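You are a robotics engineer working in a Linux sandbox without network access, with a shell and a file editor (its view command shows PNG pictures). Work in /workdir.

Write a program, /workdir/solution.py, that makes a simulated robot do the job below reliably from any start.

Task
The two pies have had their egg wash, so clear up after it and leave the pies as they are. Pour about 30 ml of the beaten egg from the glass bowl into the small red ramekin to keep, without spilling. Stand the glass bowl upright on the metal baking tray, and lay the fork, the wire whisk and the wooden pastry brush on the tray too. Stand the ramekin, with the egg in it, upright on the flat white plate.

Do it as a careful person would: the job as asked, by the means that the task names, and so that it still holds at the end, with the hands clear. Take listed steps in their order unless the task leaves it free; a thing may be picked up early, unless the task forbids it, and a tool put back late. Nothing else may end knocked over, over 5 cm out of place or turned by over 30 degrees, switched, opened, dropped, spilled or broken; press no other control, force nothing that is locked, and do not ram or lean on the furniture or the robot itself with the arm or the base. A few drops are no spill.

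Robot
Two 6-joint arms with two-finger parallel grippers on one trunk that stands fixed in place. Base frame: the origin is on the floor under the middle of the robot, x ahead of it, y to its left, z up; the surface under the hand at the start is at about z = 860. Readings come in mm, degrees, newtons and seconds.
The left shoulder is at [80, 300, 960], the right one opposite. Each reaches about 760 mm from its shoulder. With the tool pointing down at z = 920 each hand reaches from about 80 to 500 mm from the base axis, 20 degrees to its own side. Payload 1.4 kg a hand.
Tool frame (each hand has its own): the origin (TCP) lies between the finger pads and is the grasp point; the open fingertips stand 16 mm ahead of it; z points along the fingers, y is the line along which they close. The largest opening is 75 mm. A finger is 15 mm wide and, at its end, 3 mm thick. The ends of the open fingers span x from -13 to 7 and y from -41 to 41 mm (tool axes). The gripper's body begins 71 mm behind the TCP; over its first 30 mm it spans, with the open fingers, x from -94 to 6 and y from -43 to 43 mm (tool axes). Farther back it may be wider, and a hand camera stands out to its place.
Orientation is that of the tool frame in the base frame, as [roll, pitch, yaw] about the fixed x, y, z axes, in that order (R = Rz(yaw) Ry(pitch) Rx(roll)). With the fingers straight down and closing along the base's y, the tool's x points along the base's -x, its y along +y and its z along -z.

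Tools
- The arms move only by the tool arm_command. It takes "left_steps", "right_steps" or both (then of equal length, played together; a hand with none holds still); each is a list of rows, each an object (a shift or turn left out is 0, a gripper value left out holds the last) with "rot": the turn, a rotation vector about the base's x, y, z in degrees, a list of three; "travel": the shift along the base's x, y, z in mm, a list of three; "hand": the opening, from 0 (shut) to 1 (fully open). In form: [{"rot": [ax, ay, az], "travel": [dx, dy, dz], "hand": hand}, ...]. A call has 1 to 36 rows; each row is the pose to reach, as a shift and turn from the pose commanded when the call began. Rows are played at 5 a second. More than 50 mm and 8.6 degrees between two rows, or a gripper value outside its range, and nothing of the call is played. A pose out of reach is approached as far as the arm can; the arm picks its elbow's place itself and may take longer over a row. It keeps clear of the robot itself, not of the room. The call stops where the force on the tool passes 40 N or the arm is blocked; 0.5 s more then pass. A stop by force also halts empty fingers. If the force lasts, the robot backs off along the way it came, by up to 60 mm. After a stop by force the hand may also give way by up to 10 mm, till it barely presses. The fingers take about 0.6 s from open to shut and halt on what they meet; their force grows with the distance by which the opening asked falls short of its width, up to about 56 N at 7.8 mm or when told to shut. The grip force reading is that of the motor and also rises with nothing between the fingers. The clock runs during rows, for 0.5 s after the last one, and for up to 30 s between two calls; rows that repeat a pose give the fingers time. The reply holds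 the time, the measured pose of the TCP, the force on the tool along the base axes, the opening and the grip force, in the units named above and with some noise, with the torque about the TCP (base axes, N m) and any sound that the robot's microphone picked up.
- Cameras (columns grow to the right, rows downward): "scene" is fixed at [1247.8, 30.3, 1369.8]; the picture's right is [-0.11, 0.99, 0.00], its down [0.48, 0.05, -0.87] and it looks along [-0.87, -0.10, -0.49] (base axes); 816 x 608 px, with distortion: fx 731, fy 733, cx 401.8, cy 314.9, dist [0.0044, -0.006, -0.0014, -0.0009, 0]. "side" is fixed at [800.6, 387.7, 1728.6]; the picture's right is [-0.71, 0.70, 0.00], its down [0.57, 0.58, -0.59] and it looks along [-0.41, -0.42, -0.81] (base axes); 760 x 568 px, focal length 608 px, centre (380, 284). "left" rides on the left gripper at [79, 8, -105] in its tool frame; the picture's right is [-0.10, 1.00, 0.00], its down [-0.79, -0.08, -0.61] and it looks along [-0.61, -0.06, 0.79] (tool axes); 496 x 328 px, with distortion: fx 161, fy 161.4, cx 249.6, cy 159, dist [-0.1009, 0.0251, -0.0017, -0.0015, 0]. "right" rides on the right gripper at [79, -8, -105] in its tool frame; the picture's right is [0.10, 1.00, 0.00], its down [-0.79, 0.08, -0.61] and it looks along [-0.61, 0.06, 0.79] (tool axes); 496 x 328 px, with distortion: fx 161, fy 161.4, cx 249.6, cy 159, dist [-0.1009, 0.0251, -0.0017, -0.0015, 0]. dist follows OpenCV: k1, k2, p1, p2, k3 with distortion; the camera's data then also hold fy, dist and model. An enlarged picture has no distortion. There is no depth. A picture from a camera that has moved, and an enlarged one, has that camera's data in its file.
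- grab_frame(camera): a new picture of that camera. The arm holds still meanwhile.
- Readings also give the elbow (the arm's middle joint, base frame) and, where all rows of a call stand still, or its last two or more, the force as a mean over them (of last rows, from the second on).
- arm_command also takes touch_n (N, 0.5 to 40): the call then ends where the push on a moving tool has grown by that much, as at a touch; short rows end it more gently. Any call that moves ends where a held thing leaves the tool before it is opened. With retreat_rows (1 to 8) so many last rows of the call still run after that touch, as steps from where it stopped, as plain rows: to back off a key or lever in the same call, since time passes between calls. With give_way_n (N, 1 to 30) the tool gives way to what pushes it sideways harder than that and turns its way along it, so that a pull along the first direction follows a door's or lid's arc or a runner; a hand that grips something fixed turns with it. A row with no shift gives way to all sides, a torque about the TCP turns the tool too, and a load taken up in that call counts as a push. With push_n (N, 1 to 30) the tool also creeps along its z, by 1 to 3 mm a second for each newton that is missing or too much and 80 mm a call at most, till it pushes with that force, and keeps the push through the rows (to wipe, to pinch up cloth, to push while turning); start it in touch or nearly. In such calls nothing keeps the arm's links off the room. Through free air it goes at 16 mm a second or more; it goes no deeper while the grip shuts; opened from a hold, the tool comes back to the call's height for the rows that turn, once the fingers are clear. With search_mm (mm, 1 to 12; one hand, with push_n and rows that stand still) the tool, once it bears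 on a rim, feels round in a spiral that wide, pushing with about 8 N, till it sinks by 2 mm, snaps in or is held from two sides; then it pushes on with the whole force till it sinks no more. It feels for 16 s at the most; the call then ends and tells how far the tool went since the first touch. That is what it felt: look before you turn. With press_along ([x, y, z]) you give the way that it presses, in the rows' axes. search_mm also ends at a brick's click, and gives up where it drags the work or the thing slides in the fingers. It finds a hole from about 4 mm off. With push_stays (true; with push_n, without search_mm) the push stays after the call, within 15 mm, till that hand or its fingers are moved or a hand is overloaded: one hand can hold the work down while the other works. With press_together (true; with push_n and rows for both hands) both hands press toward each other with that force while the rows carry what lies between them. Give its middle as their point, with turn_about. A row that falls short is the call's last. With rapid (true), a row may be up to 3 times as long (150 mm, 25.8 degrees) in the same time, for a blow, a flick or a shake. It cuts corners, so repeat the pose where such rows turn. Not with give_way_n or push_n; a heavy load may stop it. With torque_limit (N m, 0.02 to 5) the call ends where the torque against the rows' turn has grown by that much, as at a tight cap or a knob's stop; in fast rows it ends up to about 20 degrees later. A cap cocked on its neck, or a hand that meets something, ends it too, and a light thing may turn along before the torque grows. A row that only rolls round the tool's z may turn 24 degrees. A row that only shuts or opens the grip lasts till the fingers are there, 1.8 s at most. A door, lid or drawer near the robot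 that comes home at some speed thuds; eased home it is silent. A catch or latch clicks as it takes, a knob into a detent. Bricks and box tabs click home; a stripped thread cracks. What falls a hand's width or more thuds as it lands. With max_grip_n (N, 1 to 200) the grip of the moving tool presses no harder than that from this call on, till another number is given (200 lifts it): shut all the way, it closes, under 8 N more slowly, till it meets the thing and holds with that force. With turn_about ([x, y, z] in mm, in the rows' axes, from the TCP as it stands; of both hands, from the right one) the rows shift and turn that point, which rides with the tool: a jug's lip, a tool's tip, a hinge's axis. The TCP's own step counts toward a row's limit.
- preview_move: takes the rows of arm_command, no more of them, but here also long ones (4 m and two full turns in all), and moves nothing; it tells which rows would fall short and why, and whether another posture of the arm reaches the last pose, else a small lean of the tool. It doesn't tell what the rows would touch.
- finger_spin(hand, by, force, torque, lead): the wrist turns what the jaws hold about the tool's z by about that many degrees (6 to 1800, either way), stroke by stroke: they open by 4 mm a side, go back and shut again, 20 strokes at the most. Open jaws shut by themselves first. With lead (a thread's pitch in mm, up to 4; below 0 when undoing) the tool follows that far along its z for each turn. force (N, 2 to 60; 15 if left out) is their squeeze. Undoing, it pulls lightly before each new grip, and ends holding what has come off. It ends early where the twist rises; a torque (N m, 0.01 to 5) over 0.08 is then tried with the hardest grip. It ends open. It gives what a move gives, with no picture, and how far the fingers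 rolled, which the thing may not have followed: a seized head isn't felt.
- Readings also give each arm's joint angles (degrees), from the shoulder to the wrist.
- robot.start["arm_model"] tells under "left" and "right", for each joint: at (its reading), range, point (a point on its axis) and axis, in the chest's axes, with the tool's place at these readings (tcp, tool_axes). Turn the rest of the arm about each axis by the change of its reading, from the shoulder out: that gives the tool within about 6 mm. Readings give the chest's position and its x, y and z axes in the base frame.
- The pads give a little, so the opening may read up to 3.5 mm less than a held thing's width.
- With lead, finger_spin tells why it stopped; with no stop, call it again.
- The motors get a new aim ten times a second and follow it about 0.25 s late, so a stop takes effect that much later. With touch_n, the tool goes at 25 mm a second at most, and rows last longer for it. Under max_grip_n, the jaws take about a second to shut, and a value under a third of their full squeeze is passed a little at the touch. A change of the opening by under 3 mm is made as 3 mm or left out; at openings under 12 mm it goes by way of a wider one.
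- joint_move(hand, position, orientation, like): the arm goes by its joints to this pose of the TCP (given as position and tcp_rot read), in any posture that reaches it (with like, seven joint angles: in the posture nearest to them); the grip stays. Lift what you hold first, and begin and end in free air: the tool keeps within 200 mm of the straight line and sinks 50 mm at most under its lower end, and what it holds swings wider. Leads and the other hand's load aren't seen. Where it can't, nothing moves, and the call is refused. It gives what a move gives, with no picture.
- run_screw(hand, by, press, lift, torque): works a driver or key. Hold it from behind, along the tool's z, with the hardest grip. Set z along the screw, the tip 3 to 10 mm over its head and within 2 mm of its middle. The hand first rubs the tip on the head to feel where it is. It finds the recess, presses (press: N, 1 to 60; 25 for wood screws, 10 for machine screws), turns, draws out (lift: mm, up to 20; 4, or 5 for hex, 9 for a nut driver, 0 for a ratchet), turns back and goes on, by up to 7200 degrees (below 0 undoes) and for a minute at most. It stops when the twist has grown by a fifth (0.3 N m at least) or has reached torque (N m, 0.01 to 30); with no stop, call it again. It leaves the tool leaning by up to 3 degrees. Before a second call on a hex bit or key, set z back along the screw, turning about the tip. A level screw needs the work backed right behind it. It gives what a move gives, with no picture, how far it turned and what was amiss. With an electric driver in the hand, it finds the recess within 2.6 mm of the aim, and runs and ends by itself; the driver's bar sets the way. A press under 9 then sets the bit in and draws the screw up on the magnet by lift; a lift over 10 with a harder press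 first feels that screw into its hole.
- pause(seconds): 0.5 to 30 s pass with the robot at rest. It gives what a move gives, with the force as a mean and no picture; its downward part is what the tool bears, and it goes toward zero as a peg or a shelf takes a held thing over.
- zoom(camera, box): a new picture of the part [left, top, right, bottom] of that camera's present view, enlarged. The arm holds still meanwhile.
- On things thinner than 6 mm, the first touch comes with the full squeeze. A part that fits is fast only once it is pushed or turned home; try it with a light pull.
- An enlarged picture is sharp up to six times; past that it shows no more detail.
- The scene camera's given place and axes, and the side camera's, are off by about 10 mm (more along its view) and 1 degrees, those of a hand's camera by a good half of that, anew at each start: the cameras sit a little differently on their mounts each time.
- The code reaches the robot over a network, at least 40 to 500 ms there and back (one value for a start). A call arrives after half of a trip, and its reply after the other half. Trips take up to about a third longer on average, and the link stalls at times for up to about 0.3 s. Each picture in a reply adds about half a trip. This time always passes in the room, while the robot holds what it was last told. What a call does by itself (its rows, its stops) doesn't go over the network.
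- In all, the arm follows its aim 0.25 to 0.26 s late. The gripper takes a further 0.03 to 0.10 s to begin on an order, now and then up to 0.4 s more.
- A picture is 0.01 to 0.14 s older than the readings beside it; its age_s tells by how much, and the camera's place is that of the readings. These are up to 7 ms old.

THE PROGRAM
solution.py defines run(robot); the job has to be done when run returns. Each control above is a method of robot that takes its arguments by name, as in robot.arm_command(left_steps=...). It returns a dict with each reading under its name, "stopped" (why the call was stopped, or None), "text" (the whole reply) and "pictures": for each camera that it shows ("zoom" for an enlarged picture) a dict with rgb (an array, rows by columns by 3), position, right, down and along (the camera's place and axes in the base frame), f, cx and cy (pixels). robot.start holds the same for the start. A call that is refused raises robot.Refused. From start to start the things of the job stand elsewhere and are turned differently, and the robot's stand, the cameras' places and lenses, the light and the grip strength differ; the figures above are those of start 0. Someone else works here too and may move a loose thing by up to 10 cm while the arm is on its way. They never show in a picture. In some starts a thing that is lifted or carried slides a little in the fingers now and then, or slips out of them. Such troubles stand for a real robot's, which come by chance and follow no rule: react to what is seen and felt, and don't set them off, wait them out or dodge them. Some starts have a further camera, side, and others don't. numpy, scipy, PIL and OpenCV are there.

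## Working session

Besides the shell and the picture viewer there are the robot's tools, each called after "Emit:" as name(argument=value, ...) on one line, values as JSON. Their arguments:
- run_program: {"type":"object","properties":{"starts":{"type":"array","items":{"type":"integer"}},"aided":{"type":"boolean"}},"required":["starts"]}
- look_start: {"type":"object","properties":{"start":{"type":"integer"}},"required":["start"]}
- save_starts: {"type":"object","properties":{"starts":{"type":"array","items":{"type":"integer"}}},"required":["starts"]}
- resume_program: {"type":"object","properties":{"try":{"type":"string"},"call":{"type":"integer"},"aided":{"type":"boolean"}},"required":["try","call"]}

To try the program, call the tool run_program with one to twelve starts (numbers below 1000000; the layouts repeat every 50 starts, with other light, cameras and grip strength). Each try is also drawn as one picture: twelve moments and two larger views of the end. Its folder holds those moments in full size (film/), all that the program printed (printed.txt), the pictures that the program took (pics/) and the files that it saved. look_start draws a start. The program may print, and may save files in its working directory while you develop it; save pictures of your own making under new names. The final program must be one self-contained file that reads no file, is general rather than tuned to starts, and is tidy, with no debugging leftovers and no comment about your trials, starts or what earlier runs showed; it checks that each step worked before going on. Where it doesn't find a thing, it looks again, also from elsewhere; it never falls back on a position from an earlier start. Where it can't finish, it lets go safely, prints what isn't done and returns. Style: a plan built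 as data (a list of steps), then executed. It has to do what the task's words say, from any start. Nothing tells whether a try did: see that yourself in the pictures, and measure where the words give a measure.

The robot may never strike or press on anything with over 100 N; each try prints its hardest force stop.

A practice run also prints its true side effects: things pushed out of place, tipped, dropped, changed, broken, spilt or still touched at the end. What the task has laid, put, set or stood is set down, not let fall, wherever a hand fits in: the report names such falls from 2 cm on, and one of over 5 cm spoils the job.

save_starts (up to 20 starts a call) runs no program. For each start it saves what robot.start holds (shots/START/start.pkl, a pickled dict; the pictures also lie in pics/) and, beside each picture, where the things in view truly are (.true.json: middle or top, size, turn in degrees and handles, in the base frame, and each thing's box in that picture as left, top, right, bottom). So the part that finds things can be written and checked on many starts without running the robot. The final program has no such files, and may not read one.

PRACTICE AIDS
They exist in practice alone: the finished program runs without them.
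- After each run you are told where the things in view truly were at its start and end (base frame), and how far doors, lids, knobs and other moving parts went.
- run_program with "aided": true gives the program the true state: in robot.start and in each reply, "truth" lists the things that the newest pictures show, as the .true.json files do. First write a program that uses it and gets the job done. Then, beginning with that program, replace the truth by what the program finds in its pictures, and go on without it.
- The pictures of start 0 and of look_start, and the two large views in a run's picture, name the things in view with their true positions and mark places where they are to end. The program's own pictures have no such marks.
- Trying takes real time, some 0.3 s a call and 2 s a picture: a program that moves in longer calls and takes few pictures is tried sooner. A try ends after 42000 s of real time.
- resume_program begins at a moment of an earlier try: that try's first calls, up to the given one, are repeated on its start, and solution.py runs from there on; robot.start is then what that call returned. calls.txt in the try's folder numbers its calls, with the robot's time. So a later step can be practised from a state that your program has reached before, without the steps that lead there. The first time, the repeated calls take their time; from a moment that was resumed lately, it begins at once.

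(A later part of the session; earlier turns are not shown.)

```bash
cd /workdir && sed -n 1000,1400p solution.py
```

```text
        """The height of the counter, the tray or the plate under the points."""
        z = np.full(points.shape[:-1], TABLE_Z)
        if TRAY in self.poses:
            z += TRAY_FLOOR[2] * (np.abs(apply(inverse(self.poses[TRAY]), points)) < TRAY_FLOOR)[..., :2].all(-1)
        if PLATE in self.poses:
            z += np.interp(length((points - place(self.poses[PLATE]))[..., :2]), *zip(*PLATE_TOP), right=0)
        return z

    def laid(self, shape, pose):
        """The pose in which a thing would lie on what is under it."""
        return shape.lying(*place(pose)[:2], heading(pose[:3, 0]), self.ground(place(pose)))

    def other(self, arm):
        return self.arms[arm is self.arms[0]]

    def holds(self, shape):
        return self.load is not None and self.load.shape is shape

    def free_arms(self):
        return [self.other(self.load.arm)] if self.load else self.arms

    def way(self, arm, start, goal, opening, load=None):
        """The lowest way between two tool poses that clears everything, or None. A load stays level on it."""
        body = np.vstack([hand_points(opening), some(load.body, 1200)]) if load else hand_points(opening)
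        relief, aside = self.relief(arm, load and load.shape), unit(np.cross(UP, place(goal) - place(start)))
        best, widest = None, 0
        for rise, bend in DETOURS:
            ends = [arm.raised(pose, min(start[2, 3], goal[2, 3]) + rise) for pose in (start, goal)]
            across = np.array(arm.joint_way(*ends))
            shares = np.linspace(0, 1, len(across) + 1)[1:]
            across[:, 2, 3] = np.interp(shares, (0, 1), [end[2, 3] for end in ends])
            across[:, :3, 3] += np.outer(bend * np.sin(np.pi * shares), aside)
            across = levelled(across, *ends) if load else across
            up, down = (np.array([pose, *straight(pose, end, 12, 5)]) for pose, end in zip((start, goal), ends))
            way = np.vstack([up[1:], across, down[::-1]])
            if arm.room(way).min() < min(arm.room(start) - 1, 0):
                continue
            clearance = relief.clearance(across[min(2, len(across) - 1):], body).min()
            legs = (relief.clearance(leg, body) for leg in (up, down))
            if clearance > widest and all(leg.min() >= min(leg[0], Relief.MARGINS[0]) for leg in legs):
                best, widest = way, clearance
            if widest == Relief.MARGINS[-1]:
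                break
        return best

    def travel(self, arm, goal, speed=42.0, spin=7.5, opening=None):
        load = None if arm in self.free_arms() else self.load
        way = self.way(arm, arm.goal, goal, max(arm.opening, opening or 0), load)
        if way is None:
            raise Failure(f"the {arm.name} hand has no free way")
        arm.follow(way, speed, spin, opening)

    def rise(self, arm, z):
        """Go straight up to a height, as far as the arm reaches."""
        way = np.array(straight(arm.goal, shift(z=max(z - arm.goal[2, 3], 0)) @ arm.goal, 5, 5))
        way = way[np.minimum.accumulate(arm.room(way)) > 2]
        if len(way):
            arm.follow(way, speed=15)

    def park(self, arm):
        spot = arm.facing(200, arm.side * 300, 1060, 30)
        if length(place(arm.pose) - place(spot)) > 30:
            self.travel(arm, spot)

    # -- looking

    def calibrate(self):
        hand_views = [[], []]
        for arm in self.arms:
            self.rise(arm, TABLE_Z + 100)
        for offset in (0, 35):
            for arm, views in zip(self.arms, hand_views):
                for x, y, z, pitch, roll, tilt in SURVEY_POSES:
                    pose = arm.facing(x, (y - offset) * arm.side, z, pitch + offset / 5, roll * arm.side,
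                                      tilt * arm.side)
                    arm.follow(arm.joint_way(arm.goal, pose), 42, 7.5, FULL_OPENING)
                    views.append(arm.look())
                self.park(arm)
            scene_views = [self.scene.look(box_round(np.array([[x, y, TABLE_Z]]), 150))
                           for x, y in ((450, -300), (450, 0), (450, 300), (700, 100))]
            counts = Survey(self.arms, hand_views, self.scene, scene_views).solve()
            if min(part.sum() for part in np.split(counts, np.cumsum([len(v) for v in hand_views]))) > 30:
                return
        raise Failure("the cameras could not be calibrated")

    def vantage(self, arm, points, earlier):
        """A tool pose from which the camera sees the points from above, unlike in the earlier views."""
        x, y, z, pitch, roll = combinations(range(200, 601, 50), arm.side * np.arange(-50, 351, 50), (1000, 1040),
                                            range(0, 46, 9), range(-60, 61, 20))
        tools = arm.facing(x, y, z, pitch, roll)
        tools = tools[arm.room(tools) > 5]
        tools = tools[self.relief(arm).clearance(tools, hand_points(FULL_OPENING + 50)) > 12]
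        tools = tools[arm.side * (tools[:, 1, 3] - self.other(arm).pose[1, 3]) > HANDS_APART]
        if not len(tools):
            raise Failure(f"the {arm.name} hand has no room to look round")
        shown, rays = arm.sight(tools, some(points, 80))
        worth = (shown * unit(rays)[..., 2]).mean(1) * shown.mean(1)
        for view in earlier:
            worth *= np.clip(length(place(tools @ arm.mount) - place(view.pose)) / 110, 0, 1)
        return tools[worth.argmax()]

    def scan(self, arm, points, margin):
        """A sharp overhead view of the points and their surroundings, from where the hand is."""
        eye = place(arm.pose @ arm.camera_mount())
        cast = eye + (points - eye) * np.minimum((eye[2] - TABLE_Z) / np.maximum(eye[2] - points[:, 2:], 1), 2.5)
        low, high = cast[:, :2].min(0) - margin, cast[:, :2].max(0) + margin
        counts = np.ceil((high - low) / 190)
        tile = np.array(combinations(*[np.linspace(-0.04, 1.04, 7)] * 2)).T
        views = []
        for corner in zip(*combinations(*map(np.arange, counts))):
            patch = np.c_[low + (corner + tile) * (high - low) / counts, np.full(len(tile), TABLE_Z)]
            shown = arm.sight(arm.pose[None], patch)[0][0]
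            if shown.mean() > 0.1:
                views.append(arm.look(patch if shown.mean() > 0.5 else patch[shown]))
        return overhead(views or [arm.look()], low, high)

    def spots(self, shape, low, high):
        """Where a thing may lie between two corners of the work area."""
        grid = Grid(np.maximum(low, WORK_AREA[0]), np.minimum(high, WORK_AREA[1]), shape.search_step)
        spots = grid.points(TABLE_Z).reshape(-1, 3)
        if shape not in (TRAY, PLATE):
            spots[:, 2] = self.ground(spots)
        return spots

    def spots_near(self, shape, reach):
        centre = np.clip(place(self.poses[shape])[:2], *WORK_AREA)
        return self.spots(shape, centre - reach, centre + reach)

    def candidates(self, shape, views, spots):
        """Search for a thing. The edges of other things do not count toward a utensil."""
        if shape in UTENSILS:
            others = np.vstack([apply(pose, other.body) for other, pose in self.poses.items() if other is not shape])
            views = [view.without(others, 3) for view in views]
        return search(shape, views, spots, [self.poses[shape]] if shape in self.poses else [])

    def recognise(self, shape, views, spots):
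        """Note the thing's pose if the views show it on one of the spots. Returns how clearly they do, or 0.

        It takes a clarity of 1 to find a thing in a new place, and less to confirm it in its old one."""
        poses, merits = self.candidates(shape, views, spots)
        gaps = np.array([shape.apart(pose, self.poses[shape]) if shape in self.poses else np.inf for pose in poses])
        best = (merits + np.interp(gaps, (5, 30), (0.08, 0))).argmax()
        clarity = merits[best] / shape.enough
        if clarity < np.interp(gaps[best], (10, 45), (0.65, 1)):
            return 0
        self.poses[shape] = poses[best]
        return clarity

    def look_over(self, points, margin, earlier=()):
        """Take the nearest free hand to a good place and scan the points from there."""
        arm = min(self.free_arms(), key=lambda arm: length(points.mean(0) - arm.linkage.base))
        if not self.load:
            self.park(self.other(arm))
        self.travel(arm, self.vantage(arm, points, earlier), opening=FULL_OPENING)
        return self.scan(arm, points, margin)

    def find(self, shape):
        """Look for a thing round where it was last seen, then all over, each time from two places."""
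        (near, right), (far, left) = WORK_AREA
        regions = [self.spots_near(shape, STRAY)] if shape in self.poses else []
        regions += [self.spots(shape, (x0, y0), (x1, y1)) for x0, x1 in ((near, NEAR_STRIP), (NEAR_STRIP, far))
                    for y0, y1 in ((right, 20), (-20, left))]
        glimpses = []
        for spots in regions:
            views = [self.look_over(spots, shape.radius)]
            likeliest = self.candidates(shape, views, spots)[0][0]
            views.append(self.look_over(apply(likeliest, shape.body), 60, views))
            if any(self.recognise(shape, chosen, spots) for chosen in (views, views[1:])):
                return
            glimpses += zip(*self.candidates(shape, views, spots))
        pose, merit = max(glimpses, key=lambda glimpse: glimpse[1])
        if merit < 0.8 * shape.enough:
            raise Failure(f"the {shape.name} was not found")
        self.poses[shape] = pose

    def spot(self, shape):
        """Look for a thing with the scene camera, round where it was last seen. Returns whether it shows."""
        body = apply(self.poses[shape], shape.body)
        return any(self.recognise(shape, [self.scene.look(box_round(body, reach))], self.spots_near(shape, reach))
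                   for reach in (20, STRAY))

    def glance(self, shape):
        """Bring a thing's pose up to date, by the scene camera if it can. Returns how far it has moved."""
        before = self.poses[shape]
        if not self.spot(shape):
            self.find(shape)
        return shape.apart(self.poses[shape], before)

    def take_stock(self):
        """Find all the things. Beside and behind the tray stand others, which the hands shun."""
        (near, right), (_, left) = WORK_AREA
        distant = self.scene.look()
        close = [self.look_over(Grid((near + 40, y0), (NEAR_STRIP - 40, y1), 20).points(TABLE_Z).reshape(-1, 3), 80)
                 for y0, y1 in ((-40, left - 100), (right + 60, 20))]
        for shape in (TRAY, PLATE, RAMEKIN, ROLLING_PIN):
            self.recognise(shape, [distant, *close], self.spots(shape, *WORK_AREA))
        if TRAY not in self.poses:
            self.find(TRAY)
        tray, cells = apply(self.poses[TRAY], TRAY.body), Relief.GRID.points(TABLE_Z).reshape(-1, 3)
        beside = (cells[:, 0] > tray[:, 0].min() + 25) & (cells[:, 1] < tray[:, 1].min() - 8)
        behind = (cells[:, 0] > tray[:, 0].max()) & (cells[:, 1] < tray[:, 1].max())
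        self.shunned = np.vstack([cells[beside] + 180 * UP, cells[behind] + 50 * UP])
        for shape in (BOWL, BRUSH, WHISK, FORK):
            self.recognise(shape, close, self.spots(shape, (near, right), (NEAR_STRIP, left)))
        for shape in (PLATE, RAMEKIN, BOWL, BRUSH, WHISK, FORK):
            if shape not in self.poses:
                self.find(shape)


def levelled(way, start, goal):
    """The poses of a way, tipped so that the vertical passes evenly through the tool from start to goal."""
    shares = np.linspace(0, 1, len(way) + 1)[1:, None]
    vertical = np.einsum("nij,nj->ni", way[:, :3, :3], unit(start[2, :3] * (1 - shares) + goal[2, :3] * shares))
    tips = unit(np.cross(vertical, UP)) * np.degrees(np.arccos(np.clip(vertical[:, 2:], -1, 1)))
    return np.array([nudged(pose, [0, 0, 0, *tip]) for pose, tip in zip(way, tips)])


# ---------------------------------------------------------------------------------------------
# Choosing how to hold a thing and where to set it down
# ---------------------------------------------------------------------------------------------

@dataclass
class Grip:
    """The ways to hold a thing."""

    holds: np.ndarray   # tool poses in the thing's frame
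    costs: np.ndarray   # how awkward each of them is
    opening: float      # of the fingers as they come down
    widths: tuple       # least and greatest opening with the thing between the fingers
    weight: float       # of the thing, in newtons
    hands: tuple = ("left", "right")


def wall_grip(radius, height, flare, depth, weight, sides, hands):
    """One finger inside a vessel and one outside, leaning along its wall."""
    side, pitch = combinations(sides, range(25, 61, 5))
    ahead = depth * np.tan(np.radians(pitch)) / 2 - 5
    holds = (shift(0, side * radius, height) @ turn("x", -side * flare) @ shift(ahead, 0, -depth) @ turn("y", -pitch)
             @ FINGERS_DOWN @ shift(-2, 0, -FINGER_LEAD))
    return Grip(holds, ((pitch - 38) / 12) ** 2, 30, (1.5, 14), weight, hands)


def handle_grip(shape, points, opening, widths, weight):
    """The fingers on both sides of a handle, their tips just above the counter; if possible at the first point."""
    choice, flip, pitch = combinations(range(len(points)), (0, 180), range(-20, 46, 13))
    x, _, z = apply(shape.rest, points)[choice.astype(int)].T
    tools = shift(x, 0, z) @ turn("z", flip) @ turn("y", -pitch) @ FINGERS_DOWN @ shift(2, 0, z - FINGER_LEAD - 4)
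    holds, costs = inverse(shape.rest) @ off_the_ground(tools, opening, 0), (pitch / 35) ** 2 + 4 * choice
    hand = hand_points(opening)
    bulk = apply(holds, hand[hand[:, 2] < -60])
    clear = length(bulk[:, :, None] - some(shape.body, 400)).min((1, 2)) > 14
    return Grip(holds[clear], costs[clear], opening, widths, weight)


def off_the_ground(tools, opening, ground):
    """The tool poses, raised where the fingers would reach into the ground."""
    lowest = apply(tools, np.vstack([finger_points(opening, side) for side in (-1, 1)]))[..., 2].min(-1)
    return shift(z=np.maximum(ground + 0.5 - lowest, 0)) @ tools


def backed_off(tools, distance):
    """The tool poses drawn up and back along the fingers."""
    return shift(*np.moveaxis(distance * unit(UP - tools[..., :3, 2]), -1, 0)) @ tools


GRIPS = {BOWL: wall_grip(56, 54, 13, 26, 1.9, [1], ("left",)),
         RAMEKIN: wall_grip(42, 46, 0, 28, 2.6, [1, -1], ("left", "right")),
         FORK: handle_grip(FORK, [(-30, 0, 8), (-62, 0, 4), (8, 0, 10)], 30, (2, 22), 0.3),
         WHISK: handle_grip(WHISK, [(-55, 0, 0), (-90, 0, 0)], 40, (12, 27), 0.7),
         BRUSH: handle_grip(BRUSH, [(4, 0, 0), (-36, 0, 0), (40, 0, 0)], 32, (7, 24), 0.2)}
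HOVER = 70.0
LIFT = 20.0


@dataclass
class Load:
    """A thing in a hand."""

    shape: Shape
    arm: Arm
    hold: np.ndarray

    @property
    def pose(self):
        return self.arm.pose @ inverse(self.hold)

    @property
    def body(self):
        return apply(inverse(self.hold), self.shape.body)

    def felt(self):
        least, greatest = GRIPS[self.shape].widths
        return least < self.arm.opening < greatest

    def loose(self):
        """Whether a vessel has slid until the fingers hold little more than its rim."""
        return self.shape.body[:, 2].max() - apply(self.hold, FINGER_LEAD * UP)[2] < 14


@dataclass
class Transfer:
    """A way to take a thing from its pose at the start to its pose at the end."""

    cost: float
    load: Load
    start: np.ndarray
    end: np.ndarray


def effort(arm, relief, tools, opening, leeway):
    """The cost of tool poses, from their room to the joints' limits and to other things."""
    room = np.minimum(arm.room(tools), arm.room(backed_off(tools, leeway)))
    room = np.minimum(room, arm.room(shift(z=leeway / 2) @ tools) + 1)
    costs = np.where(room > 2, (np.maximum(14 - room, 0) / 7) ** 2, np.inf)
    costs[room > 2] += crowding(relief.clearance(tools[room > 2], hand_points(opening)))
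    return costs


def crowding(clearance):
    return np.interp(clearance, (0, *Relief.MARGINS), (60, 6, 2, 0.5, 0))


def places_on_tray(kitchen, shape, arm):
    """Poses in which the thing lies wholly on the tray's floor, and their costs."""
    tray, upright = kitchen.poses[TRAY], shape.round_about == "z"
    x, y, yaw = combinations(np.arange(-168, 169, 14), np.arange(-98, 99, 14), np.arange(0, 360, 15))
    poses = shape.lying(x, y, yaw, TRAY_FLOOR[2])
    body = some(shape.body, 400)
    poses = tray @ poses[(np.abs(apply(poses, body)) < TRAY_FLOOR - 2 * (not upright))[..., :2].all((1, 2))]
    costs = crowding(kitchen.relief(arm, shape).clearance(poses, body))
    poses, costs = poses[costs < 50], costs[costs < 50]
    if upright:
        distances = length(place(poses) - arm.linkage.base)
        costs += (distances - distances.min(initial=np.inf)) / 15
        tilts = np.array([0, 5, 10])
        variants, extras = shift(z=0.4 * tilts) @ turn("y", -tilts), (tilts / 4) ** 2
    else:
        rolls = np.array([0, -15, 15, -30, 30])
        variants, extras = turn("x", rolls), (rolls / (20 if shape.round_about else 12)) ** 2
    return (poses[:, None] @ variants).reshape(-1, 4, 4), (costs[:, None] + extras).ravel()


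def places_on_plate(kitchen, shape, arm):
    """Poses in which a vessel touches down on the plate, and their costs.

    Where the middle is out of reach, it comes down nearer to the arm, its near edge first."""
    centre = place(kitchen.poses[PLATE])
    off, tilt, yaw = combinations(np.arange(0, 53, 4), np.arange(0, 16, 3), np.arange(0, 360, 10))
    foot = length(shape.body[shape.body[:, 2] < 1, :2]).max()
    edge = shift(off + foot, 0, np.interp(off + foot, *zip(*PLATE_TOP)))
    poses = (shift(*centre) @ turn("z", heading(arm.linkage.base - centre)) @ edge @ turn("y", tilt) @ shift(-foot)
             @ turn("z", yaw))
    return poses, (off / 12) ** 2 + (tilt / 5) ** 2


def transfers(kitchen, shape, support):
    """The ways to get a thing onto the support, the cheapest first."""
    grip, found = GRIPS[shape], []
    held = kitchen.load if kitchen.holds(shape) else None
    for arm in [held.arm] if held else [arm for arm in kitchen.arms if arm.name in grip.hands]:
        relief = kitchen.relief(arm, shape)
        ends, end_costs = (places_on_tray if support is TRAY else places_on_plate)(kitchen, shape, arm)
        starts = kitchen.poses[shape] @ turn("z", np.arange(0, 360, 10 if shape.round_about == "z" else 360))
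        for hold, hold_cost in [(held.hold, 0)] if held else zip(grip.holds, grip.costs):
            start_costs = np.zeros(1) if held else effort(arm, relief, starts @ hold, grip.opening, HOVER)
            if start_costs.min() < np.inf:
                tools = off_the_ground(ends @ hold, grip.opening, kitchen.ground(place(ends)))
                costs = hold_cost + start_costs.min() + end_costs + effort(arm, relief, tools, grip.opening, 40)
                found += [Transfer(costs[i], Load(shape, arm, hold), starts[start_costs.argmin()], ends[i])
                          for i in np.flatnonzero(costs < np.inf)]
    return sorted(found, key=lambda transfer: transfer.cost)


def claim(transfer):
    """Discs (x, y, radius) that cover a laid utensil and the fingers beside it."""
    body = transfer.load.shape.body
    along = np.linspace(body[:, 0].min() + 5, body[:, 0].max() - 5, 14)
    widths = [np.abs(body[np.abs(body[:, 0] - x) < 6, 1]).max() for x in along]
    centres = apply(transfer.end, np.outer([*along, transfer.load.hold[0, 3]], [1, 0, 0]))
    return np.c_[centres[:, :2], [*widths, GRIPS[transfer.load.shape].opening / 2 + 6]]


def is_on(kitchen, shape, support):
    """Whether the thing was last seen wholly on the support."""
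    points = apply(inverse(kitchen.poses[support]) @ kitchen.poses[shape], shape.body)[:, :2]
    return (np.abs(points) < TRAY_FLOOR[:2] + 12).all() if support is TRAY else length(points).max() < PLATE.radius + 3


def shortlist(kitchen, shape, support):
    """The cheapest ways to get a thing onto the support, each to another place."""
    ways = transfers(kitchen, shape, support)
    ends, costs = np.reshape([way.end for way in ways], (-1, 4, 4)), np.array([way.cost for way in ways])
    return [ways[i] for i in distinct(shape, ends, -costs, 120, 22 if shape in UTENSILS else 6)]


def joint_costs(choices):
    """For each way to lay the first utensil, the least cost of laying all of them side by side."""
    claims = [np.array([claim(way) for way in ways]) for ways in choices]
    picks = np.ix_(*[range(len(ways)) for ways in choices])
    total = sum(np.array([way.cost for way in ways])[pick] for ways, pick in zip(choices, picks))
    for i, j in itertools.combinations(range(len(choices)), 2):
```

```bash
cd /workdir && sed -n 1400,1773p solution.py
```

```text
    for i, j in itertools.combinations(range(len(choices)), 2):
        a, b = claims[i][:, None, :, None], claims[j][None, :, None]
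        gaps = (length(a[..., :2] - b[..., :2]) - a[..., 2] - b[..., 2]).min((2, 3))
        total = total + crowding(gaps - 3)[picks[i], picks[j]]
    return total.reshape(len(total), -1).min(1)


def choose_transfer(kitchen, shape, support):
    """The best way to get a thing onto the support that leaves room for the utensils that come later."""
    choices = shortlist(kitchen, shape, support)
    if shape in UTENSILS:
        later = [shortlist(kitchen, each, TRAY) for each in UTENSILS
                 if each is not shape and each in kitchen.poses and not is_on(kitchen, each, TRAY)]
        choices = choices and [choices[i] for i in np.argsort(joint_costs([choices, *filter(None, later)]))]
    for transfer in choices[:20]:
        load = transfer.load
        start = load.arm.goal if kitchen.holds(shape) else shift(z=LIFT) @ transfer.start @ load.hold
        if kitchen.way(load.arm, start, shift(z=LIFT) @ transfer.end @ load.hold, 20, load) is not None:
            return transfer
    raise Failure(f"no hand can bring the {shape.name} to a free place on the {support.name}")


# ---------------------------------------------------------------------------------------------
# Picking up and setting down
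# ---------------------------------------------------------------------------------------------

def look_under_hand(kitchen, arm, shape):
    """How clearly a thing shows that the hand hovers over. The scene camera has the better view of a vessel."""
    if shape not in UTENSILS and kitchen.spot(shape):
        return 1
    view = kitchen.scan(arm, apply(kitchen.poses[shape], shape.body), 40)
    return kitchen.recognise(shape, [view], kitchen.spots_near(shape, 50))


def approach(kitchen, transfer, certain):
    """Bring the open hand close over a thing, looking at it twice on the way down.

    Returns the tool pose that takes it; or None if it shows elsewhere or, unless its place is certain, not at all."""
    shape, arm = transfer.load.shape, transfer.load.arm
    tool = transfer.start @ transfer.load.hold
    kitchen.travel(arm, backed_off(tool, HOVER), opening=FULL_OPENING)
    for distance, leeway in ((HOVER, 15), (HOVER / 2, 22 if shape in UTENSILS else 8)):
        arm.line(backed_off(tool, distance), speed=12)
        expected, clarity = kitchen.poses[shape], look_under_hand(kitchen, arm, shape)
        there, faint = clarity > 0 and shape.apart(kitchen.poses[shape], expected) < leeway, clarity < 0.85
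        if faint:
            kitchen.poses[shape], there = expected, there or certain
        if not there:
            arm.line(backed_off(tool, HOVER), speed=12)
            if faint:
                kitchen.find(shape)
            return None
        if distance == HOVER:
            tool = kitchen.poses[shape] @ inverse(expected) @ tool
    return tool


def pick_up(kitchen, shape, choose):
    """Take a thing in the way that choose() gives."""
    certain = False
    for _ in range(4):
        transfer = choose()
        load, arm, grip = transfer.load, transfer.load.arm, GRIPS[shape]
        kitchen.park(kitchen.other(arm))
        tool = approach(kitchen, transfer, certain)
        if tool is not None:
            break
        certain = shape.apart(kitchen.poses[shape], transfer.start) < 12
    else:
        raise Failure(f"the {shape.name} could not be made out from close by")
    arm.line(backed_off(tool, HOVER / 2 - 3), speed=5, opening=grip.opening)
    arm.line(tool, speed=8)
    arm.settle(tries=1)
    if arm.pose[2, 3] > tool[2, 3] + 8:
        raise Failure(f"something keeps the hand from the {shape.name}")
    arm.settle(tries=2)
    kitchen.poses[shape], kitchen.load = tool @ inverse(load.hold), load
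    arm.grip(0)
    arm.weight, arm.weight_at = grip.weight * load.felt(), load.body.mean(0)
    arm.line(shift(z=LIFT) @ tool, speed=6)
    arm.settle(tolerance=3)
    check_load(kitchen)


def check_load(kitchen):
    """Make sure that the load is in the hand, and see how a vessel sits there."""
    load = kitchen.load
    if not load.felt():
        raise Failure(f"the {load.shape.name} is not in the hand")
    if load.shape not in UTENSILS:
        body = apply(load.pose, load.shape.body)
        view = kitchen.scene.look(box_round(np.vstack([body, body - 12 * UP]), 12))
        pose, merit = search_in_hand(load.shape, view, load.pose, place(load.arm.pose))
        if merit > 0.42:
            load.hold = inverse(pose) @ load.arm.pose


def release_pose(kitchen, end):
    """Where the tool is when the load has come down at its end pose."""
    load = kitchen.load
    return off_the_ground(end @ load.hold, load.arm.opening + 6, kitchen.ground(place(end)))


def carry_to(kitchen, end):
    """Bring the load just over its end pose."""
    kitchen.travel(kitchen.load.arm, shift(z=LIFT) @ release_pose(kitchen, end), speed=20, spin=6)
    kitchen.load.arm.settle()
    check_load(kitchen)


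def set_down(kitchen, end):
    load, tool = kitchen.load, release_pose(kitchen, end)
    arm, grip = load.arm, GRIPS[load.shape]
    arm.line(shift(z=-1) @ tool, speed=6)
    arm.weight = 0.0
    arm.line(shift(z=-2) @ tool)
    arm.grip(arm.opening + 9)
    kitchen.poses[load.shape], kitchen.load = end, None
    arm.line(off_the_ground(tool, grip.opening, kitchen.ground(place(end)) + 2), opening=grip.opening)
    arm.line(backed_off(tool, HOVER), speed=12)


def put_back(kitchen):
    """Set the load down where it was taken from."""
    start = kitchen.poses[kitchen.load.shape]
    carry_to(kitchen, start)
    set_down(kitchen, start)


def has_moved(kitchen, support):
    """Whether the support was shifted since it was last seen. If so, what was on it is looked up too."""
    riders = [shape for shape in GRIPS if shape in kitchen.poses and is_on(kitchen, shape, support)
              and not kitchen.holds(shape)]
    moved = kitchen.glance(support) > 12
    for shape in riders if moved else ():
        kitchen.glance(shape)
    return moved


def put(kitchen, shape, support):
    def choose():
        return choose_transfer(kitchen, shape, support)

    has_moved(kitchen, support)
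    if not kitchen.load:
        pick_up(kitchen, shape, choose)
    transfer = choose()
    carry_to(kitchen, transfer.end)
    if has_moved(kitchen, support):
        raise Failure(f"the {support.name} has been moved")
    set_down(kitchen, transfer.end)
    kitchen.park(transfer.load.arm)


def seen_on(kitchen, shape, support):
    has_moved(kitchen, support)
    kitchen.glance(shape)
    return is_on(kitchen, shape, support)


# ---------------------------------------------------------------------------------------------
# Pouring
# ---------------------------------------------------------------------------------------------

# Millilitres in the bowl; radius and height of their surface; the tilt at which the bowl just keeps them.
FILLS, FILL_RADII, FILL_LEVELS, FILL_TILTS = np.array([
    (0, 22, 4.5, 78), (7, 28, 7.7, 64), (15.3, 32, 10.7, 56.7), (22.5, 34.6, 12.7, 52.7), (31.8, 37.26, 15.1, 48.7),
    (43.9, 39.8, 17.9, 44.3), (47.6, 40.5, 18.8, 43), (66, 43.5, 22.6, 37.5), (104, 47.5, 28.8, 28.5)]).T


def egg_in_bowl(view, bowl):
    """Millilitres in the upright bowl, from the size of the egg's surface, and how clearly its edge shows."""
    eggy = blur(view.rgb, 1.0) @ np.float32([0, 3, -2.6])
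    best, spokes = np.array([0.0, 0.0, 35.0]), ring(1, 0, 90)
    for step, count, gap in ((1.5, 9, 2.0), (0.5, 4, 1.0), (0.1, 6, 0.4)):
        tried = best + np.array(combinations(*[step * np.arange(-count, count + 1)] * 3)).T
        centres = apply(bowl, np.outer(np.interp(tried[:, 2], FILL_RADII, FILL_LEVELS), UP)) + tried * [1, 1, 0]
        inside, outside = (view.project(centres[:, None] + (tried[:, 2:, None] + off) * spokes) for off in (-gap, gap))
        contrasts = (view.sample(eggy, inside) - view.sample(eggy, outside)) * view.shows(outside)
        scores = np.tanh(contrasts / 60).mean(1)
        best = tried[scores.argmax()]
    # The surface truly lies on the bowl's axis, so its radius is scaled to that distance from the camera.
    found = centres[scores.argmax()] - place(view.pose)
    radius = best[2] * length(found - best * [1, 1, 0]) / length(found)
    return np.interp(radius, FILL_RADII, FILLS), scores.max()


def gauge_bowl(kitchen):
    load = kitchen.load
    view = kitchen.scene.look(box_round(apply(load.pose, BOWL.body), 8))
    fill, clarity = egg_in_bowl(view, load.pose)
    if clarity < 0.2:
        raise Failure("the egg in the bowl cannot be made out")
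    return fill


def pouring_poses(ramekin, yaw, tilts):
    """The bowl tilted away from the grip, with its lip low over the ramekin."""
    poses = turn("z", yaw) @ shift(0, -10) @ turn("x", np.array(tilts, float)) @ shift(0, 57, -54)
    body = apply(poses, BOWL.body)
    needed = np.interp(length(body[..., :2]), (25, 35, 60, 80), (45, 55, 55, 32))
    return shift(*place(ramekin)) @ shift(z=(needed - body[..., 2]).max(-1)) @ poses


def pouring_side(kitchen, load):
    """The cost and the yaw of the easiest way to pour with this hold, with the egg in sight of the scene camera."""
    ramekin, relief = kitchen.poses[RAMEKIN], kitchen.relief(load.arm, BOWL)
    ahead = heading(place(ramekin) - load.arm.linkage.base)
    to_camera = heading(place(kitchen.scene.lens.pose) - place(ramekin))
    ways = []
    for yaw in ahead + np.arange(-40, 61, 10):
        tools = pouring_poses(ramekin, yaw, range(0, 71, 10)) @ load.hold
        hiding = max(to_camera - yaw - 35, 0)
        ways.append((effort(load.arm, relief, tools, 5, 10).max() + ((yaw - ahead) / 40) ** 2 + hiding / 10, yaw))
    return min(ways)


def choose_bowl_hold(kitchen):
    """A way to take the bowl that serves both to pour and to stand it on the tray."""
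    ways = {way.load.hold.tobytes(): way for way in reversed(transfers(kitchen, BOWL, TRAY))}
    if not ways:
        raise Failure("the glass bowl is out of reach")
    return min(ways.values(), key=lambda way: way.cost + pouring_side(kitchen, way.load)[0])


def bring_over_ramekin(kitchen):
    """Hold the bowl upright at the ramekin, ready to tilt. Returns its yaw."""
    load = kitchen.load
    for _ in range(5):
        cost, yaw = pouring_side(kitchen, load)
        if cost > 50:
            raise Failure("the ramekin is out of reach for pouring")
        ready = shift(z=10) @ pouring_poses(kitchen.poses[RAMEKIN], yaw, 0)
        if length(difference(load.pose, ready)) > 25:
            kitchen.travel(load.arm, ready @ load.hold, speed=20, spin=6)
        check_load(kitchen)
        load.arm.line(ready @ load.hold, speed=6, spin=3)
        load.arm.settle()
        if kitchen.glance(RAMEKIN) < 6:
            return yaw
    raise Failure("the ramekin does not stay in its place")


def tip_bowl(kitchen, yaw, tilt):
    """Tilt the bowl, slowly where the egg runs, let it drain, and right it again."""
    load = kitchen.load
    tilts = np.linspace(0, tilt, 30)
    way = pouring_poses(kitchen.poses[RAMEKIN], yaw, tilts) @ load.hold
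    dry = tilts < np.interp(kitchen.fills[-1], FILLS, FILL_TILTS) - 8
    load.arm.follow(way[dry], 15, 3)
    load.arm.settle()
    if load.felt() and kitchen.glance(RAMEKIN) < 6:
        load.arm.follow(way[~dry], 15, 0.7)
        load.arm.rest(3)
    load.arm.follow(way[tilts < lean(load.pose)][::-1], 15, 3)
    load.arm.rest(1)


def pour_egg(kitchen, millilitres):
    """Pour in portions, gauging what is left in the bowl after each."""
    fills, tilt = kitchen.fills, None
    for _ in range(10):
        if not kitchen.load:
            pick_up(kitchen, BOWL, lambda: choose_bowl_hold(kitchen))
        yaw = bring_over_ramekin(kitchen)
        fills.append(gauge_bowl(kitchen))
        missing = millilitres - (fills[0] - fills[-1])
        if missing < 2 or fills[-1] < 2:
            print(f"Poured {millilitres - missing:.0f} ml of egg.")
            return
        if kitchen.load.loose():
            put_back(kitchen)
            continue
        if tilt is None:
            tilt = np.interp(fills[-1] - 0.65 * missing, FILLS, FILL_TILTS)
        else:
            tilt += np.interp(fills[-1] - missing, FILLS, FILL_TILTS) - np.interp(fills[-1], FILLS, FILL_TILTS)
        tip_bowl(kitchen, yaw, tilt)
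    raise Failure("the egg does not run")


def egg_is_kept(kitchen, millilitres):
    """Whether the ramekin still stands and the bowl has given up the egg."""
    kitchen.glance(RAMEKIN)
    return kitchen.fills[0] - kitchen.fills[-1] > 0.8 * millilitres


# ---------------------------------------------------------------------------------------------
# The plan
# ---------------------------------------------------------------------------------------------

@dataclass
class Step:
    text: str
    act: callable
    check: callable
    arguments: tuple
    vital: bool = False     # whether the later steps make no sense without it


PLAN = [Step("pour 30 ml of egg into the ramekin", pour_egg, egg_is_kept, (30,), vital=True),
        Step("stand the glass bowl on the tray", put, seen_on, (BOWL, TRAY)),
        Step("lay the fork on the tray", put, seen_on, (FORK, TRAY)),
        Step("lay the whisk on the tray", put, seen_on, (WHISK, TRAY)),
        Step("lay the pastry brush on the tray", put, seen_on, (BRUSH, TRAY)),
        Step("stand the ramekin on the plate", put, seen_on, (RAMEKIN, PLATE))]
ATTEMPTS = 5


def recover(kitchen):
    """After a mishap, bring the hands into free air and see where the things are now."""
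    load = kitchen.load
    if load:
        load.arm.rest(1)
        level = kitchen.laid(load.shape, load.pose)
        if not load.felt():
            kitchen.poses[load.shape], kitchen.load, load.arm.weight = level, None, 0.0
            load.arm.grip(load.arm.opening + 12)
        elif load.shape is BOWL:
            load.arm.line(shift(z=load.pose[2, 3] - level[2, 3] + 10) @ level @ load.hold, speed=8, spin=3)
    for arm in kitchen.free_arms():
        kitchen.rise(arm, TABLE_Z + 110)
        kitchen.park(arm)
    for shape in (TRAY, PLATE, *GRIPS):
        if not kitchen.holds(shape):
            kitchen.spot(shape)
    if load and not kitchen.load:
        kitchen.find(load.shape)


def succeeds(kitchen, action, *arguments):
    """Do something. Returns False if it says so itself or fails."""
    try:
        return action(kitchen, *arguments) in (None, True)
    except (Failure, kitchen.robot.Refused) as failure:
        print(f"Trouble: {failure}.")
        return False


def achieve(kitchen, step):
    """Work on a step until its check confirms it. Returns whether it did."""
    for _ in range(ATTEMPTS):
        if succeeds(kitchen, step.act, *step.arguments) and succeeds(kitchen, step.check, *step.arguments):
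            return True
        if not succeeds(kitchen, recover):
            succeeds(kitchen, recover)
    return False


def let_go(kitchen):
    """Leave nothing in the hands, and take them out of the way."""
    for _ in range(2):
        if kitchen.load and not succeeds(kitchen, put_back):
            succeeds(kitchen, recover)
    for arm in kitchen.free_arms():
        succeeds(kitchen, Kitchen.park, arm)


def run(robot):
    kitchen, done = Kitchen(robot), []
    if succeeds(kitchen, Kitchen.calibrate) and succeeds(kitchen, Kitchen.take_stock):
        for step in PLAN:
            if achieve(kitchen, step):
                done.append(step)
                continue
            let_go(kitchen)
            if step.vital or kitchen.load:
                break
        else:
            done = [step for step in done if succeeds(kitchen, step.check, *step.arguments) or achieve(kitchen, step)]
    let_go(kitchen)
    for step in PLAN:
        if step not in done:
            print(f"Not done: {step.text}.")
```

```bash
cd /workdir && cat dev/exp_spill.py dev/t_egg2.py dev/wrap_dump.py; cat dev/t_final.py; cat runs/024_start107/printed.txt; ls runs/024_start107 runs/024_start107/pics | head -200
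```

```text
from exp_all import *
_pp=sol.pouring_poses
def pp(ramekin,yaw,tilts):
    return _pp(shift(*apply(turn('z',yaw),[0,75,25]))@ramekin,yaw,tilts)
sol.pouring_poses=pp
def main(robot):
    k=Kitchen(robot);k.calibrate();k.take_stock()
    sol.pour_egg(k,30)
    print('fills',np.round(k.fills,1),round(k.fills[0]-k.fills[-1],1))
    sol.put_back(k)
import sys,pickle,glob; sys.path.insert(0,'/workdir/dev')
import sol
from sol import *
TRUE={'018_start2':28,'019_start17':28,'019_start18':27,'019_start14':27,'019_start9':29,'019_start25':28}
for d in sorted(g for r in ['016','017','018','019'] for g in glob.glob('/workdir/runs/'+r+'*')):
    S=[s for s in pickle.load(open(d+'/save.pkl','rb')) if s[0]=='egg'];out=[]
    if not S: continue
    for E in ([1,1,-1],[.5,2,-2],[0,3,-2.6]):
        sol.EGGY=E;r=np.array([egg_in_bowl(s[2],s[3]) for s in S])
        out.append('%4.1f %4.1f d %4.1f c %.2f'%(r[0,0],r[-1,0],r[0,0]-r[-1,0],r[:,1].min()))
    print(d[-11:],TRUE.get(d.split('/')[-1],'  '),' | '.join(out))
import sys; sys.path.insert(0,'/workdir/dev')
import devrun, exp_dump as m
def run(robot):
    import pickle
    st=dict(robot.start);st['pictures']={c:robot.grab_frame(camera=c)['pictures'][c] for c in ('scene','left','right')}
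    r=robot.pause(seconds=.5);s0=pickle.load(open('/workdir/shots/0/start.pkl','rb'))
    robot.start={**s0,**r,**{k:v for k,v in st.items() if v is not None}}
    devrun.go(robot,m.main)
"""measure the poured amount and show the end of unaided tries from their own pictures"""
import json,re
from bench import *
from PIL import Image
def view(d,n):
    f=[g for g in sorted(glob.glob(d+'/pics/*.json')) if '/000_' not in g and 'true' not in g][s[:n].count('z')+s[:n].count('g')];p=json.load(open(f));p['rgb']=np.array(Image.open(f[:-4]+'png').convert('RGB'));return View(p)
def gauge(v):
    c=place(v.pose)+unit(v.on_level([v.size/2],935)[0]-place(v.pose))*length(RAM+[15,44,55]-place(v.pose));P=shift(*c)@shift(z=-27);ray=unit(c-place(v.pose));rt=unit(np.cross(ray,UP));up=np.cross(rt,ray)
    moves=np.array([[*rt,0,0,0],[*up,0,0,0],[0,0,0,1,0,0],[0,0,0,0,1,0]])
    seeds=np.array([shift(*(a*ray+b*up))@P for a in (0,) for b in (-6,-3,0,3,6)])
    T,m=refine(BOWL,[v],seeds,moves,[2,1,.5]);return egg_in_bowl(v,T[m.argmax()])[0]
ims=[];G=[];KNOWN={7:[580,70,883]}
for d in sorted(g for r in sys.argv[1:] for g in glob.glob('/workdir/runs/'+r+'*')):
    if not os.path.exists(d+'/calls.txt') or not glob.glob(d+'/film/*'): continue
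    s='.'+''.join(l.split()[3][0] for l in open(d+'/calls.txt') if l[0].isdigit())
    pours=[m.start() for m in re.finditer('pap',s)]
    a=s.rfind('zz',0,pours[0])+1;b=s.find('azz',pours[-1])+2
    n=int(d.split('start')[-1])%50;RAM=np.array(KNOWN.get(n,[0,0,0]),float)
    for g in glob.glob(f'/workdir/shots/{n if n!=37 else 87}/pics/*.true.json'):
        for t in json.load(open(g))['things']:
            if t['name']=='ramekin': RAM=np.array(t['centre'])
    v=view(d,a-1);ray=unit(v.on_level([v.size/2],883)[0]-place(v.pose));rt=unit(np.cross(ray,UP));up=np.cross(rt,ray);D=length(RAM-place(v.pose));ds=np.arange(-50,51,5)
    seeds=np.array([shift(*(place(v.pose)+ray*(D+e)-23*UP)) for e in ds]);T,m=refine(RAMEKIN,[v],seeds,np.array([[*rt,0,0,0],[*up,0,0,0]]),[3,1.5,.7,.4])
    RAM=place(T[m.argmax()])+23*UP
    G+=[cv2.resize(view(d,i).rgb[...,::-1],(320,238),interpolation=cv2.INTER_AREA) for i in (a,b)];cv2.putText(G[-2],d[-3:],(4,18),0,.6,(0,255,255),2)
    A,B=gauge(view(d,a)),gauge(view(d,b))
    print(d[-12:],'%.1f -> %.1f = %.1f ml in %d portions'%(A,B,A-B,len(pours)),open(d+'/printed.txt').read().replace('\n',' '))
    last=sorted(glob.glob(d+'/film/*.png'))[-1];im=cv2.resize(cv2.imread(last),cv2.imread(d+'/pics/000_scene.png').shape[1::-1]);p=json.load(open(d+'/pics/000_scene.json'));p['rgb']=im;v=View(p)
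    px=v.project(box_round(np.array([[440,-380,860],[830,300,910]]),0));lo=np.maximum(px.min(0),0).astype(int);hi=np.minimum(px.max(0),v.size).astype(int)
    t=cv2.resize(im[lo[1]:hi[1],lo[0]:hi[0]],(440,200),interpolation=cv2.INTER_AREA);r=cv2.resize(view(d,s.rfind('z')).rgb[...,::-1],(268,200),interpolation=cv2.INTER_AREA)[:,34:234]
    t=np.hstack([t,r]);cv2.putText(t,d.split('start')[-1],(4,18),0,.6,(0,255,255),2);ims.append(t)
sheet(ims,2);sheet(G,4,'/workdir/view/g.jpg')
Poured 30 ml of egg.
runs/024_start107:
calls.txt
film
film.png
pics
printed.txt
solution.py

runs/024_start107/pics:
000_left.json
000_left.png
000_right.json
000_right.png
000_scene.json
000_scene.png
000_side.json
000_side.png
005_left.json
005_left.png
007_left.json
007_left.png
010_left.json
010_left.png
012_left.json
012_left.png
015_left.json
015_left.png
017_left.json
017_left.png
020_left.json
020_left.png
022_left.json
022_left.png
025_left.json
025_left.png
027_left.json
027_left.png
031_right.json
031_right.png
033_right.json
033_right.png
036_right.json
036_right.png
038_right.json
038_right.png
041_right.json
041_right.png
043_right.json
043_right.png
046_right.json
046_right.png
048_right.json
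048_right.png
051_right.json
051_right.png
053_right.json
053_right.png
056_zoom.json
056_zoom.png
057_zoom.json
057_zoom.png
058_zoom.json
058_zoom.png
059_zoom.json
059_zoom.png
060_scene.json
060_scene.png
062_zoom.json
062_zoom.png
063_zoom.json
063_zoom.png
064_zoom.json
064_zoom.png
065_zoom.json
065_zoom.png
066_zoom.json
066_zoom.png
067_zoom.json
067_zoom.png
071_zoom.json
071_zoom.png
072_zoom.json
072_zoom.png
073_zoom.json
073_zoom.png
074_zoom.json
074_zoom.png
075_zoom.json
075_zoom.png
076_zoom.json
076_zoom.png
081_zoom.json
081_zoom.png
083_zoom.json
083_zoom.png
089_zoom.json
089_zoom.png
092_zoom.json
092_zoom.png
096_zoom.json
096_zoom.png
097_zoom.json
097_zoom.png
101_zoom.json
101_zoom.png
107_zoom.json
107_zoom.png
112_zoom.json
112_zoom.png
113_zoom.json
113_zoom.png
114_zoom.json
114_zoom.png
115_zoom.json
115_zoom.png
121_zoom.json
121_zoom.png
122_zoom.json
122_zoom.png
130_zoom.json
130_zoom.png
131_zoom.json
131_zoom.png
132_zoom.json
132_zoom.png
136_zoom.json
136_zoom.png
137_zoom.json
137_zoom.png
139_zoom.json
139_zoom.png
140_zoom.json
140_zoom.png
148_zoom.json
148_zoom.png
156_zoom.json
156_zoom.png
157_zoom.json
157_zoom.png
158_zoom.json
158_zoom.png
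162_zoom.json
162_zoom.png
163_zoom.json
163_zoom.png
164_zoom.json
164_zoom.png
166_zoom.json
166_zoom.png
167_zoom.json
167_zoom.png
168_zoom.json
168_zoom.png
177_zoom.json
177_zoom.png
185_zoom.json
185_zoom.png
186_zoom.json
186_zoom.png
187_zoom.json
187_zoom.png
190_zoom.json
190_zoom.png
191_zoom.json
191_zoom.png
193_zoom.json
193_zoom.png
195_zoom.json
195_zoom.png
207_zoom.json
207_zoom.png
214_zoom.json
214_zoom.png
215_zoom.json
215_zoom.png
216_zoom.json
216_zoom.png
220_zoom.json
220_zoom.png
222_zoom.json
222_zoom.png
232_zoom.json
232_zoom.png
236_zoom.json
236_zoom.png
237_zoom.json
237_zoom.png
245_zoom.json
245_zoom.png
246_zoom.json
246_zoom.png
247_zoom.json
247_zoom.png
248_zoom.json
248_zoom.png
249_zoom.json
249_zoom.png
250_zoom.json
250_zoom.png
251_zoom.json
```

```bash
cd /workdir && cat dev/exp_all.py dev/devrun.py dev/n.sh; cat /tmp/sol_all.py
```

```text
from devrun import *
_cl=sol.check_load
def cl(k):
    l=k.load
    SAVE.append(('load',len(REC),l.shape.name,[],l.arm.pose,l.pose[None]));state('check');_cl(k)
sol.check_load=cl
_sh=sol.search_in_hand
def sh(shape,view,pose,pivot):
    P,m=_sh(shape,view,pose,pivot);k=K[0];tr=k.robot.true(NAMES[shape])
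    SAVE.append(('inhand',len(REC),shape.name,[lite(view)],k.load.arm.pose,pose[None],[m],tr))
    note('  held',shape.name,'%.2f'%m,difference(pose,P),'depth %.0f'%(shape.body[:,2].max()-apply(inverse(P)@k.load.arm.pose,16*UP)[2]),tr and 'ez %.0f et %.0f'%(apply(P,[0,0,MID[shape]])[2]-tr['centre'][2],lean(P)-tr['tilt']));return P,m
sol.search_in_hand=sh
_tip=sol.tip_bowl
def tip(k,yaw,t): note('tip',round(yaw),round(t,1),np.array(k.fills));return _tip(k,yaw,t)
sol.tip_bowl=tip
def main(robot):
    sol.run(robot);k=K[0];note('POURED',np.array(k.fills),k.fills and round(k.fills[0]-k.fills[-1],1))
"""dev-only instrumentation around sol"""
import sol,os,time
from sol import *; from harness import *
NAMES={BOWL:'glass bowl',RAMEKIN:'ramekin',PLATE:'side plate',TRAY:'baking tray',FORK:'fork',WHISK:'whisk',BRUSH:'pastry brush',ROLLING_PIN:'rolling pin'}
MID={BOWL:27.5,RAMEKIN:23,FORK:6}
K=[None];SAVE=[]
def key(robot): return '/workdir/cache/%.1f_%.1f.pkl'%tuple(robot.start['pictures']['scene']['position'][:2])
_cal=Kitchen.calibrate
def calibrate(k):
    K[0]=k;f=key(k.robot)
    if os.path.exists(f) and not os.path.exists('/workdir/cache/OFF'):
        c=pickle.load(open(f,'rb'));k.scene.lens.pose=c[2]
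        for a,x in zip(k.arms,c): a.calibration=x;k.rise(a,960);k.park(a)
    else:
        _cal(k);pickle.dump([a.calibration for a in k.arms]+[k.scene.lens.pose],open(f,'wb'))
Kitchen.calibrate=calibrate
_solve=Survey.solve
def solve(s):
    c=_solve(s);note('survey',c);return c
Survey.solve=solve
def lite(v):
    v=copy.copy(v);v.rgb=np.clip(v.rgb+.5,0,255).astype(np.uint8) if v.rgb.dtype!=np.uint8 else v.rgb;v.clear=v.clear.copy();return v
CHEAT=[os.path.exists('/workdir/cache/CHEAT')];GAUGE=np.zeros(3);TR={}
def truepose(k,shape):
    tr=k.robot.true(NAMES[shape])
    if not tr: return None
    c=np.array(tr['centre'])+GAUGE
    return shape.lying(c[0],c[1],tr['yaw'] if shape.round_about!='z' else 0,TABLE_Z if shape in(TRAY,PLATE) else float(k.ground(c)))
_cand=Kitchen.candidates
def cand(k,shape,views,spots):
    t=time.time();P,m=_cand(k,shape,views,spots);tr=k.robot.true(NAMES[shape])
    if shape is RAMEKIN and shape not in k.poses and tr: GAUGE[:2]=(place(P[0])-tr['centre'])[:2]
    T=truepose(k,shape);e=None if T is None else (shape.apart(T,P[0]) if shape in UTENSILS else length(place(T)-place(P[0])))
    note('search',shape.name,len(views),'scene' if views[0].pose[0,3]>900 else 'hand',len(spots),m[:3].round(2).tolist(),'' if m[0]>=shape.enough else 'LOW',place(P[0]),round(heading(P[0][:3,0])),'err',e and round(e),'WRONG' if e and e>22 else '','%.0fs'%(time.time()-t))
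    SAVE.append(('search',len(REC),shape.name,[lite(v) for v in views],spots[[0,-1]],P,m,T,{s.name:p for s,p in k.poses.items()}))
    if CHEAT[0] and T is not None and shape is not ROLLING_PIN and (e>15 or m[0]<shape.enough):
        return (P[:1] if e<=15 else T[None]),np.ones(1)
    return P,m
Kitchen.candidates=cand
def state(tag):
    k=K[0];l=k.load
    if l:
        tr=k.robot.true(NAMES[l.shape]);P=l.pose
        note('  ',tag,l.shape.name,'open',l.arm.opening,'lag',difference(l.arm.goal,l.arm.pose)[:3],'F',k.robot.last.get(l.arm.name+'_force'),'lean %.0f'%lean(P),
             tr and ('err',(apply(P,[0,0,MID.get(l.shape,0)])-tr['centre']).round().tolist(),'tilt',tr['tilt'],'z',tr['centre'][2]))
_play=Arm.play
def play(a,aims,opening=None,**o):
    r=_play(a,aims,opening,**o)
    if K[0] and K[0].load and K[0].load.arm is a and len(aims)>2: state('move%d'%len(aims))
    return r
Arm.play=play
_choose=sol.choose_transfer
def choose(k,shape,*a):
    t=time.time();r=_choose(k,shape,*a);T=r.end@r.load.hold
    note('choose',shape.name,r.load.arm.name,'cost %.1f'%r.cost,'lean %.0f/%.0f'%(180-lean(r.start@r.load.hold),180-lean(T)),'end',place(r.end),round(heading(r.end[:3,0])),'room %.0f'%r.load.arm.room(T),'%.0fs'%(time.time()-t));return r
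sol.choose_transfer=choose
_egg=sol.egg_in_bowl
def egg(v,P):
    r=_egg(v,P);note('egg',r);SAVE.append(('egg',len(REC),lite(v),P,r));return r
sol.egg_in_bowl=egg
def say(*a): note('PRINT',*a)
sol.print=say
_F=Failure.__init__
def F(s,*a): _F(s,*a)
Failure.__init__=F
def go(robot,fn):
    SAVE.clear()
    try: wrap(robot,fn)
    finally: pickle.dump(SAVE,open('save.pkl','wb'))
#!/usr/bin/env bash
pat=${2:-"LOW|WRONG|!!|FAIL|POURED|Error|PRINT"}
for d in /workdir/runs/$1*; do echo "== $(basename $d)"; grep -E "$pat" $d/notes.txt | sed 's/np.float..//g; s/ F None//; s/\.0,/,/g; s/\.0\]/]/g'"; s/'//g" | cut -c1-${3:-150}; done
import sys; sys.path.insert(0,'/workdir/dev')
import devrun, exp_all as m
def run(robot): devrun.go(robot,m.main)
```

```bash
cd /workdir && ls cache | head -5; ls cache/OFF cache/CHEAT 2>&1; touch cache/OFF; sed 's/exp_all/exp_spill/' /tmp/sol_all.py > solution.py; cat solution.py
```

```text
1011.3_-536.8.pkl
1014.4_598.4.pkl
1063.5_-552.5.pkl
1082.5_-660.9.pkl
1082.7_571.4.pkl
ls: cannot access 'cache/OFF': No such file or directory
ls: cannot access 'cache/CHEAT': No such file or directory
import sys; sys.path.insert(0,'/workdir/dev')
import devrun, exp_spill as m
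def run(robot): devrun.go(robot,m.main)
```

Emit:
run_program(starts=[107], aided=true)

```text
start 107: the program ran to its end; ended at 237 s after 117 calls; force stops 0; side effects: spilled 29 ml or g; something was spilt; picture: runs/027_start107/film.png
truly, at the start (base frame, mm): glass bowl middle [389.0, 263.0, 887.0], turned -18.0 degrees; ramekin middle [580.0, 70.0, 883.0], turned 90.0 degrees; baking sheet top [630.0, -200.0, 864.0], turned 90.0 degrees; fork middle [373.0, -197.0, 866.0], turned -96.0 degrees; whisk middle [440.0, -200.0, 887.0], turned 90.0 degrees; pastry brush middle [371.0, 51.0, 869.0], turned -87.0 degrees; side plate middle [750.0, 110.0, 870.0], turned 90.0 degrees; baking tray middle [630.0, -200.0, 869.0], turned 90.0 degrees; rolling pin middle [659.0, 280.0, 881.0], turned -15.0 degrees; flour bag middle [627.0, -471.0, 946.0], turned 134.0 degrees; dough ball middle [588.0, -583.0, 884.0]; pastry trimmings middle [712.0, -556.0, 876.0]; frying pan middle [721.0, 595.0, 903.0], turned 70.0 degrees
truly, at the end (base frame, mm): glass bowl middle [390.0, 264.0, 887.0], turned -19.0 degrees; ramekin middle [580.0, 70.0, 883.0], turned 90.0 degrees; baking sheet top [630.0, -200.0, 864.0], turned 90.0 degrees; fork middle [373.0, -197.0, 866.0], turned -96.0 degrees; whisk middle [440.0, -200.0, 887.0], turned 90.0 degrees; pastry brush middle [371.0, 51.0, 869.0], turned -87.0 degrees; side plate middle [750.0, 110.0, 870.0], turned 90.0 degrees; rolling pin middle [659.0, 280.0, 881.0], turned -15.0 degrees; frying pan middle [721.0, 595.0, 903.0], turned 70.0 degrees
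truly, parts that move: hob power key slides from 0 (shut) to 2 (open) mm: -0 at the start, -0 to -0 on the way, -0 at the end; hob minus key slides from 0 (shut) to 2 (open) mm: -0 at the start, -0 to -0 on the way, -0 at the end
fills [44.7 20.2 16. ] 28.7
```

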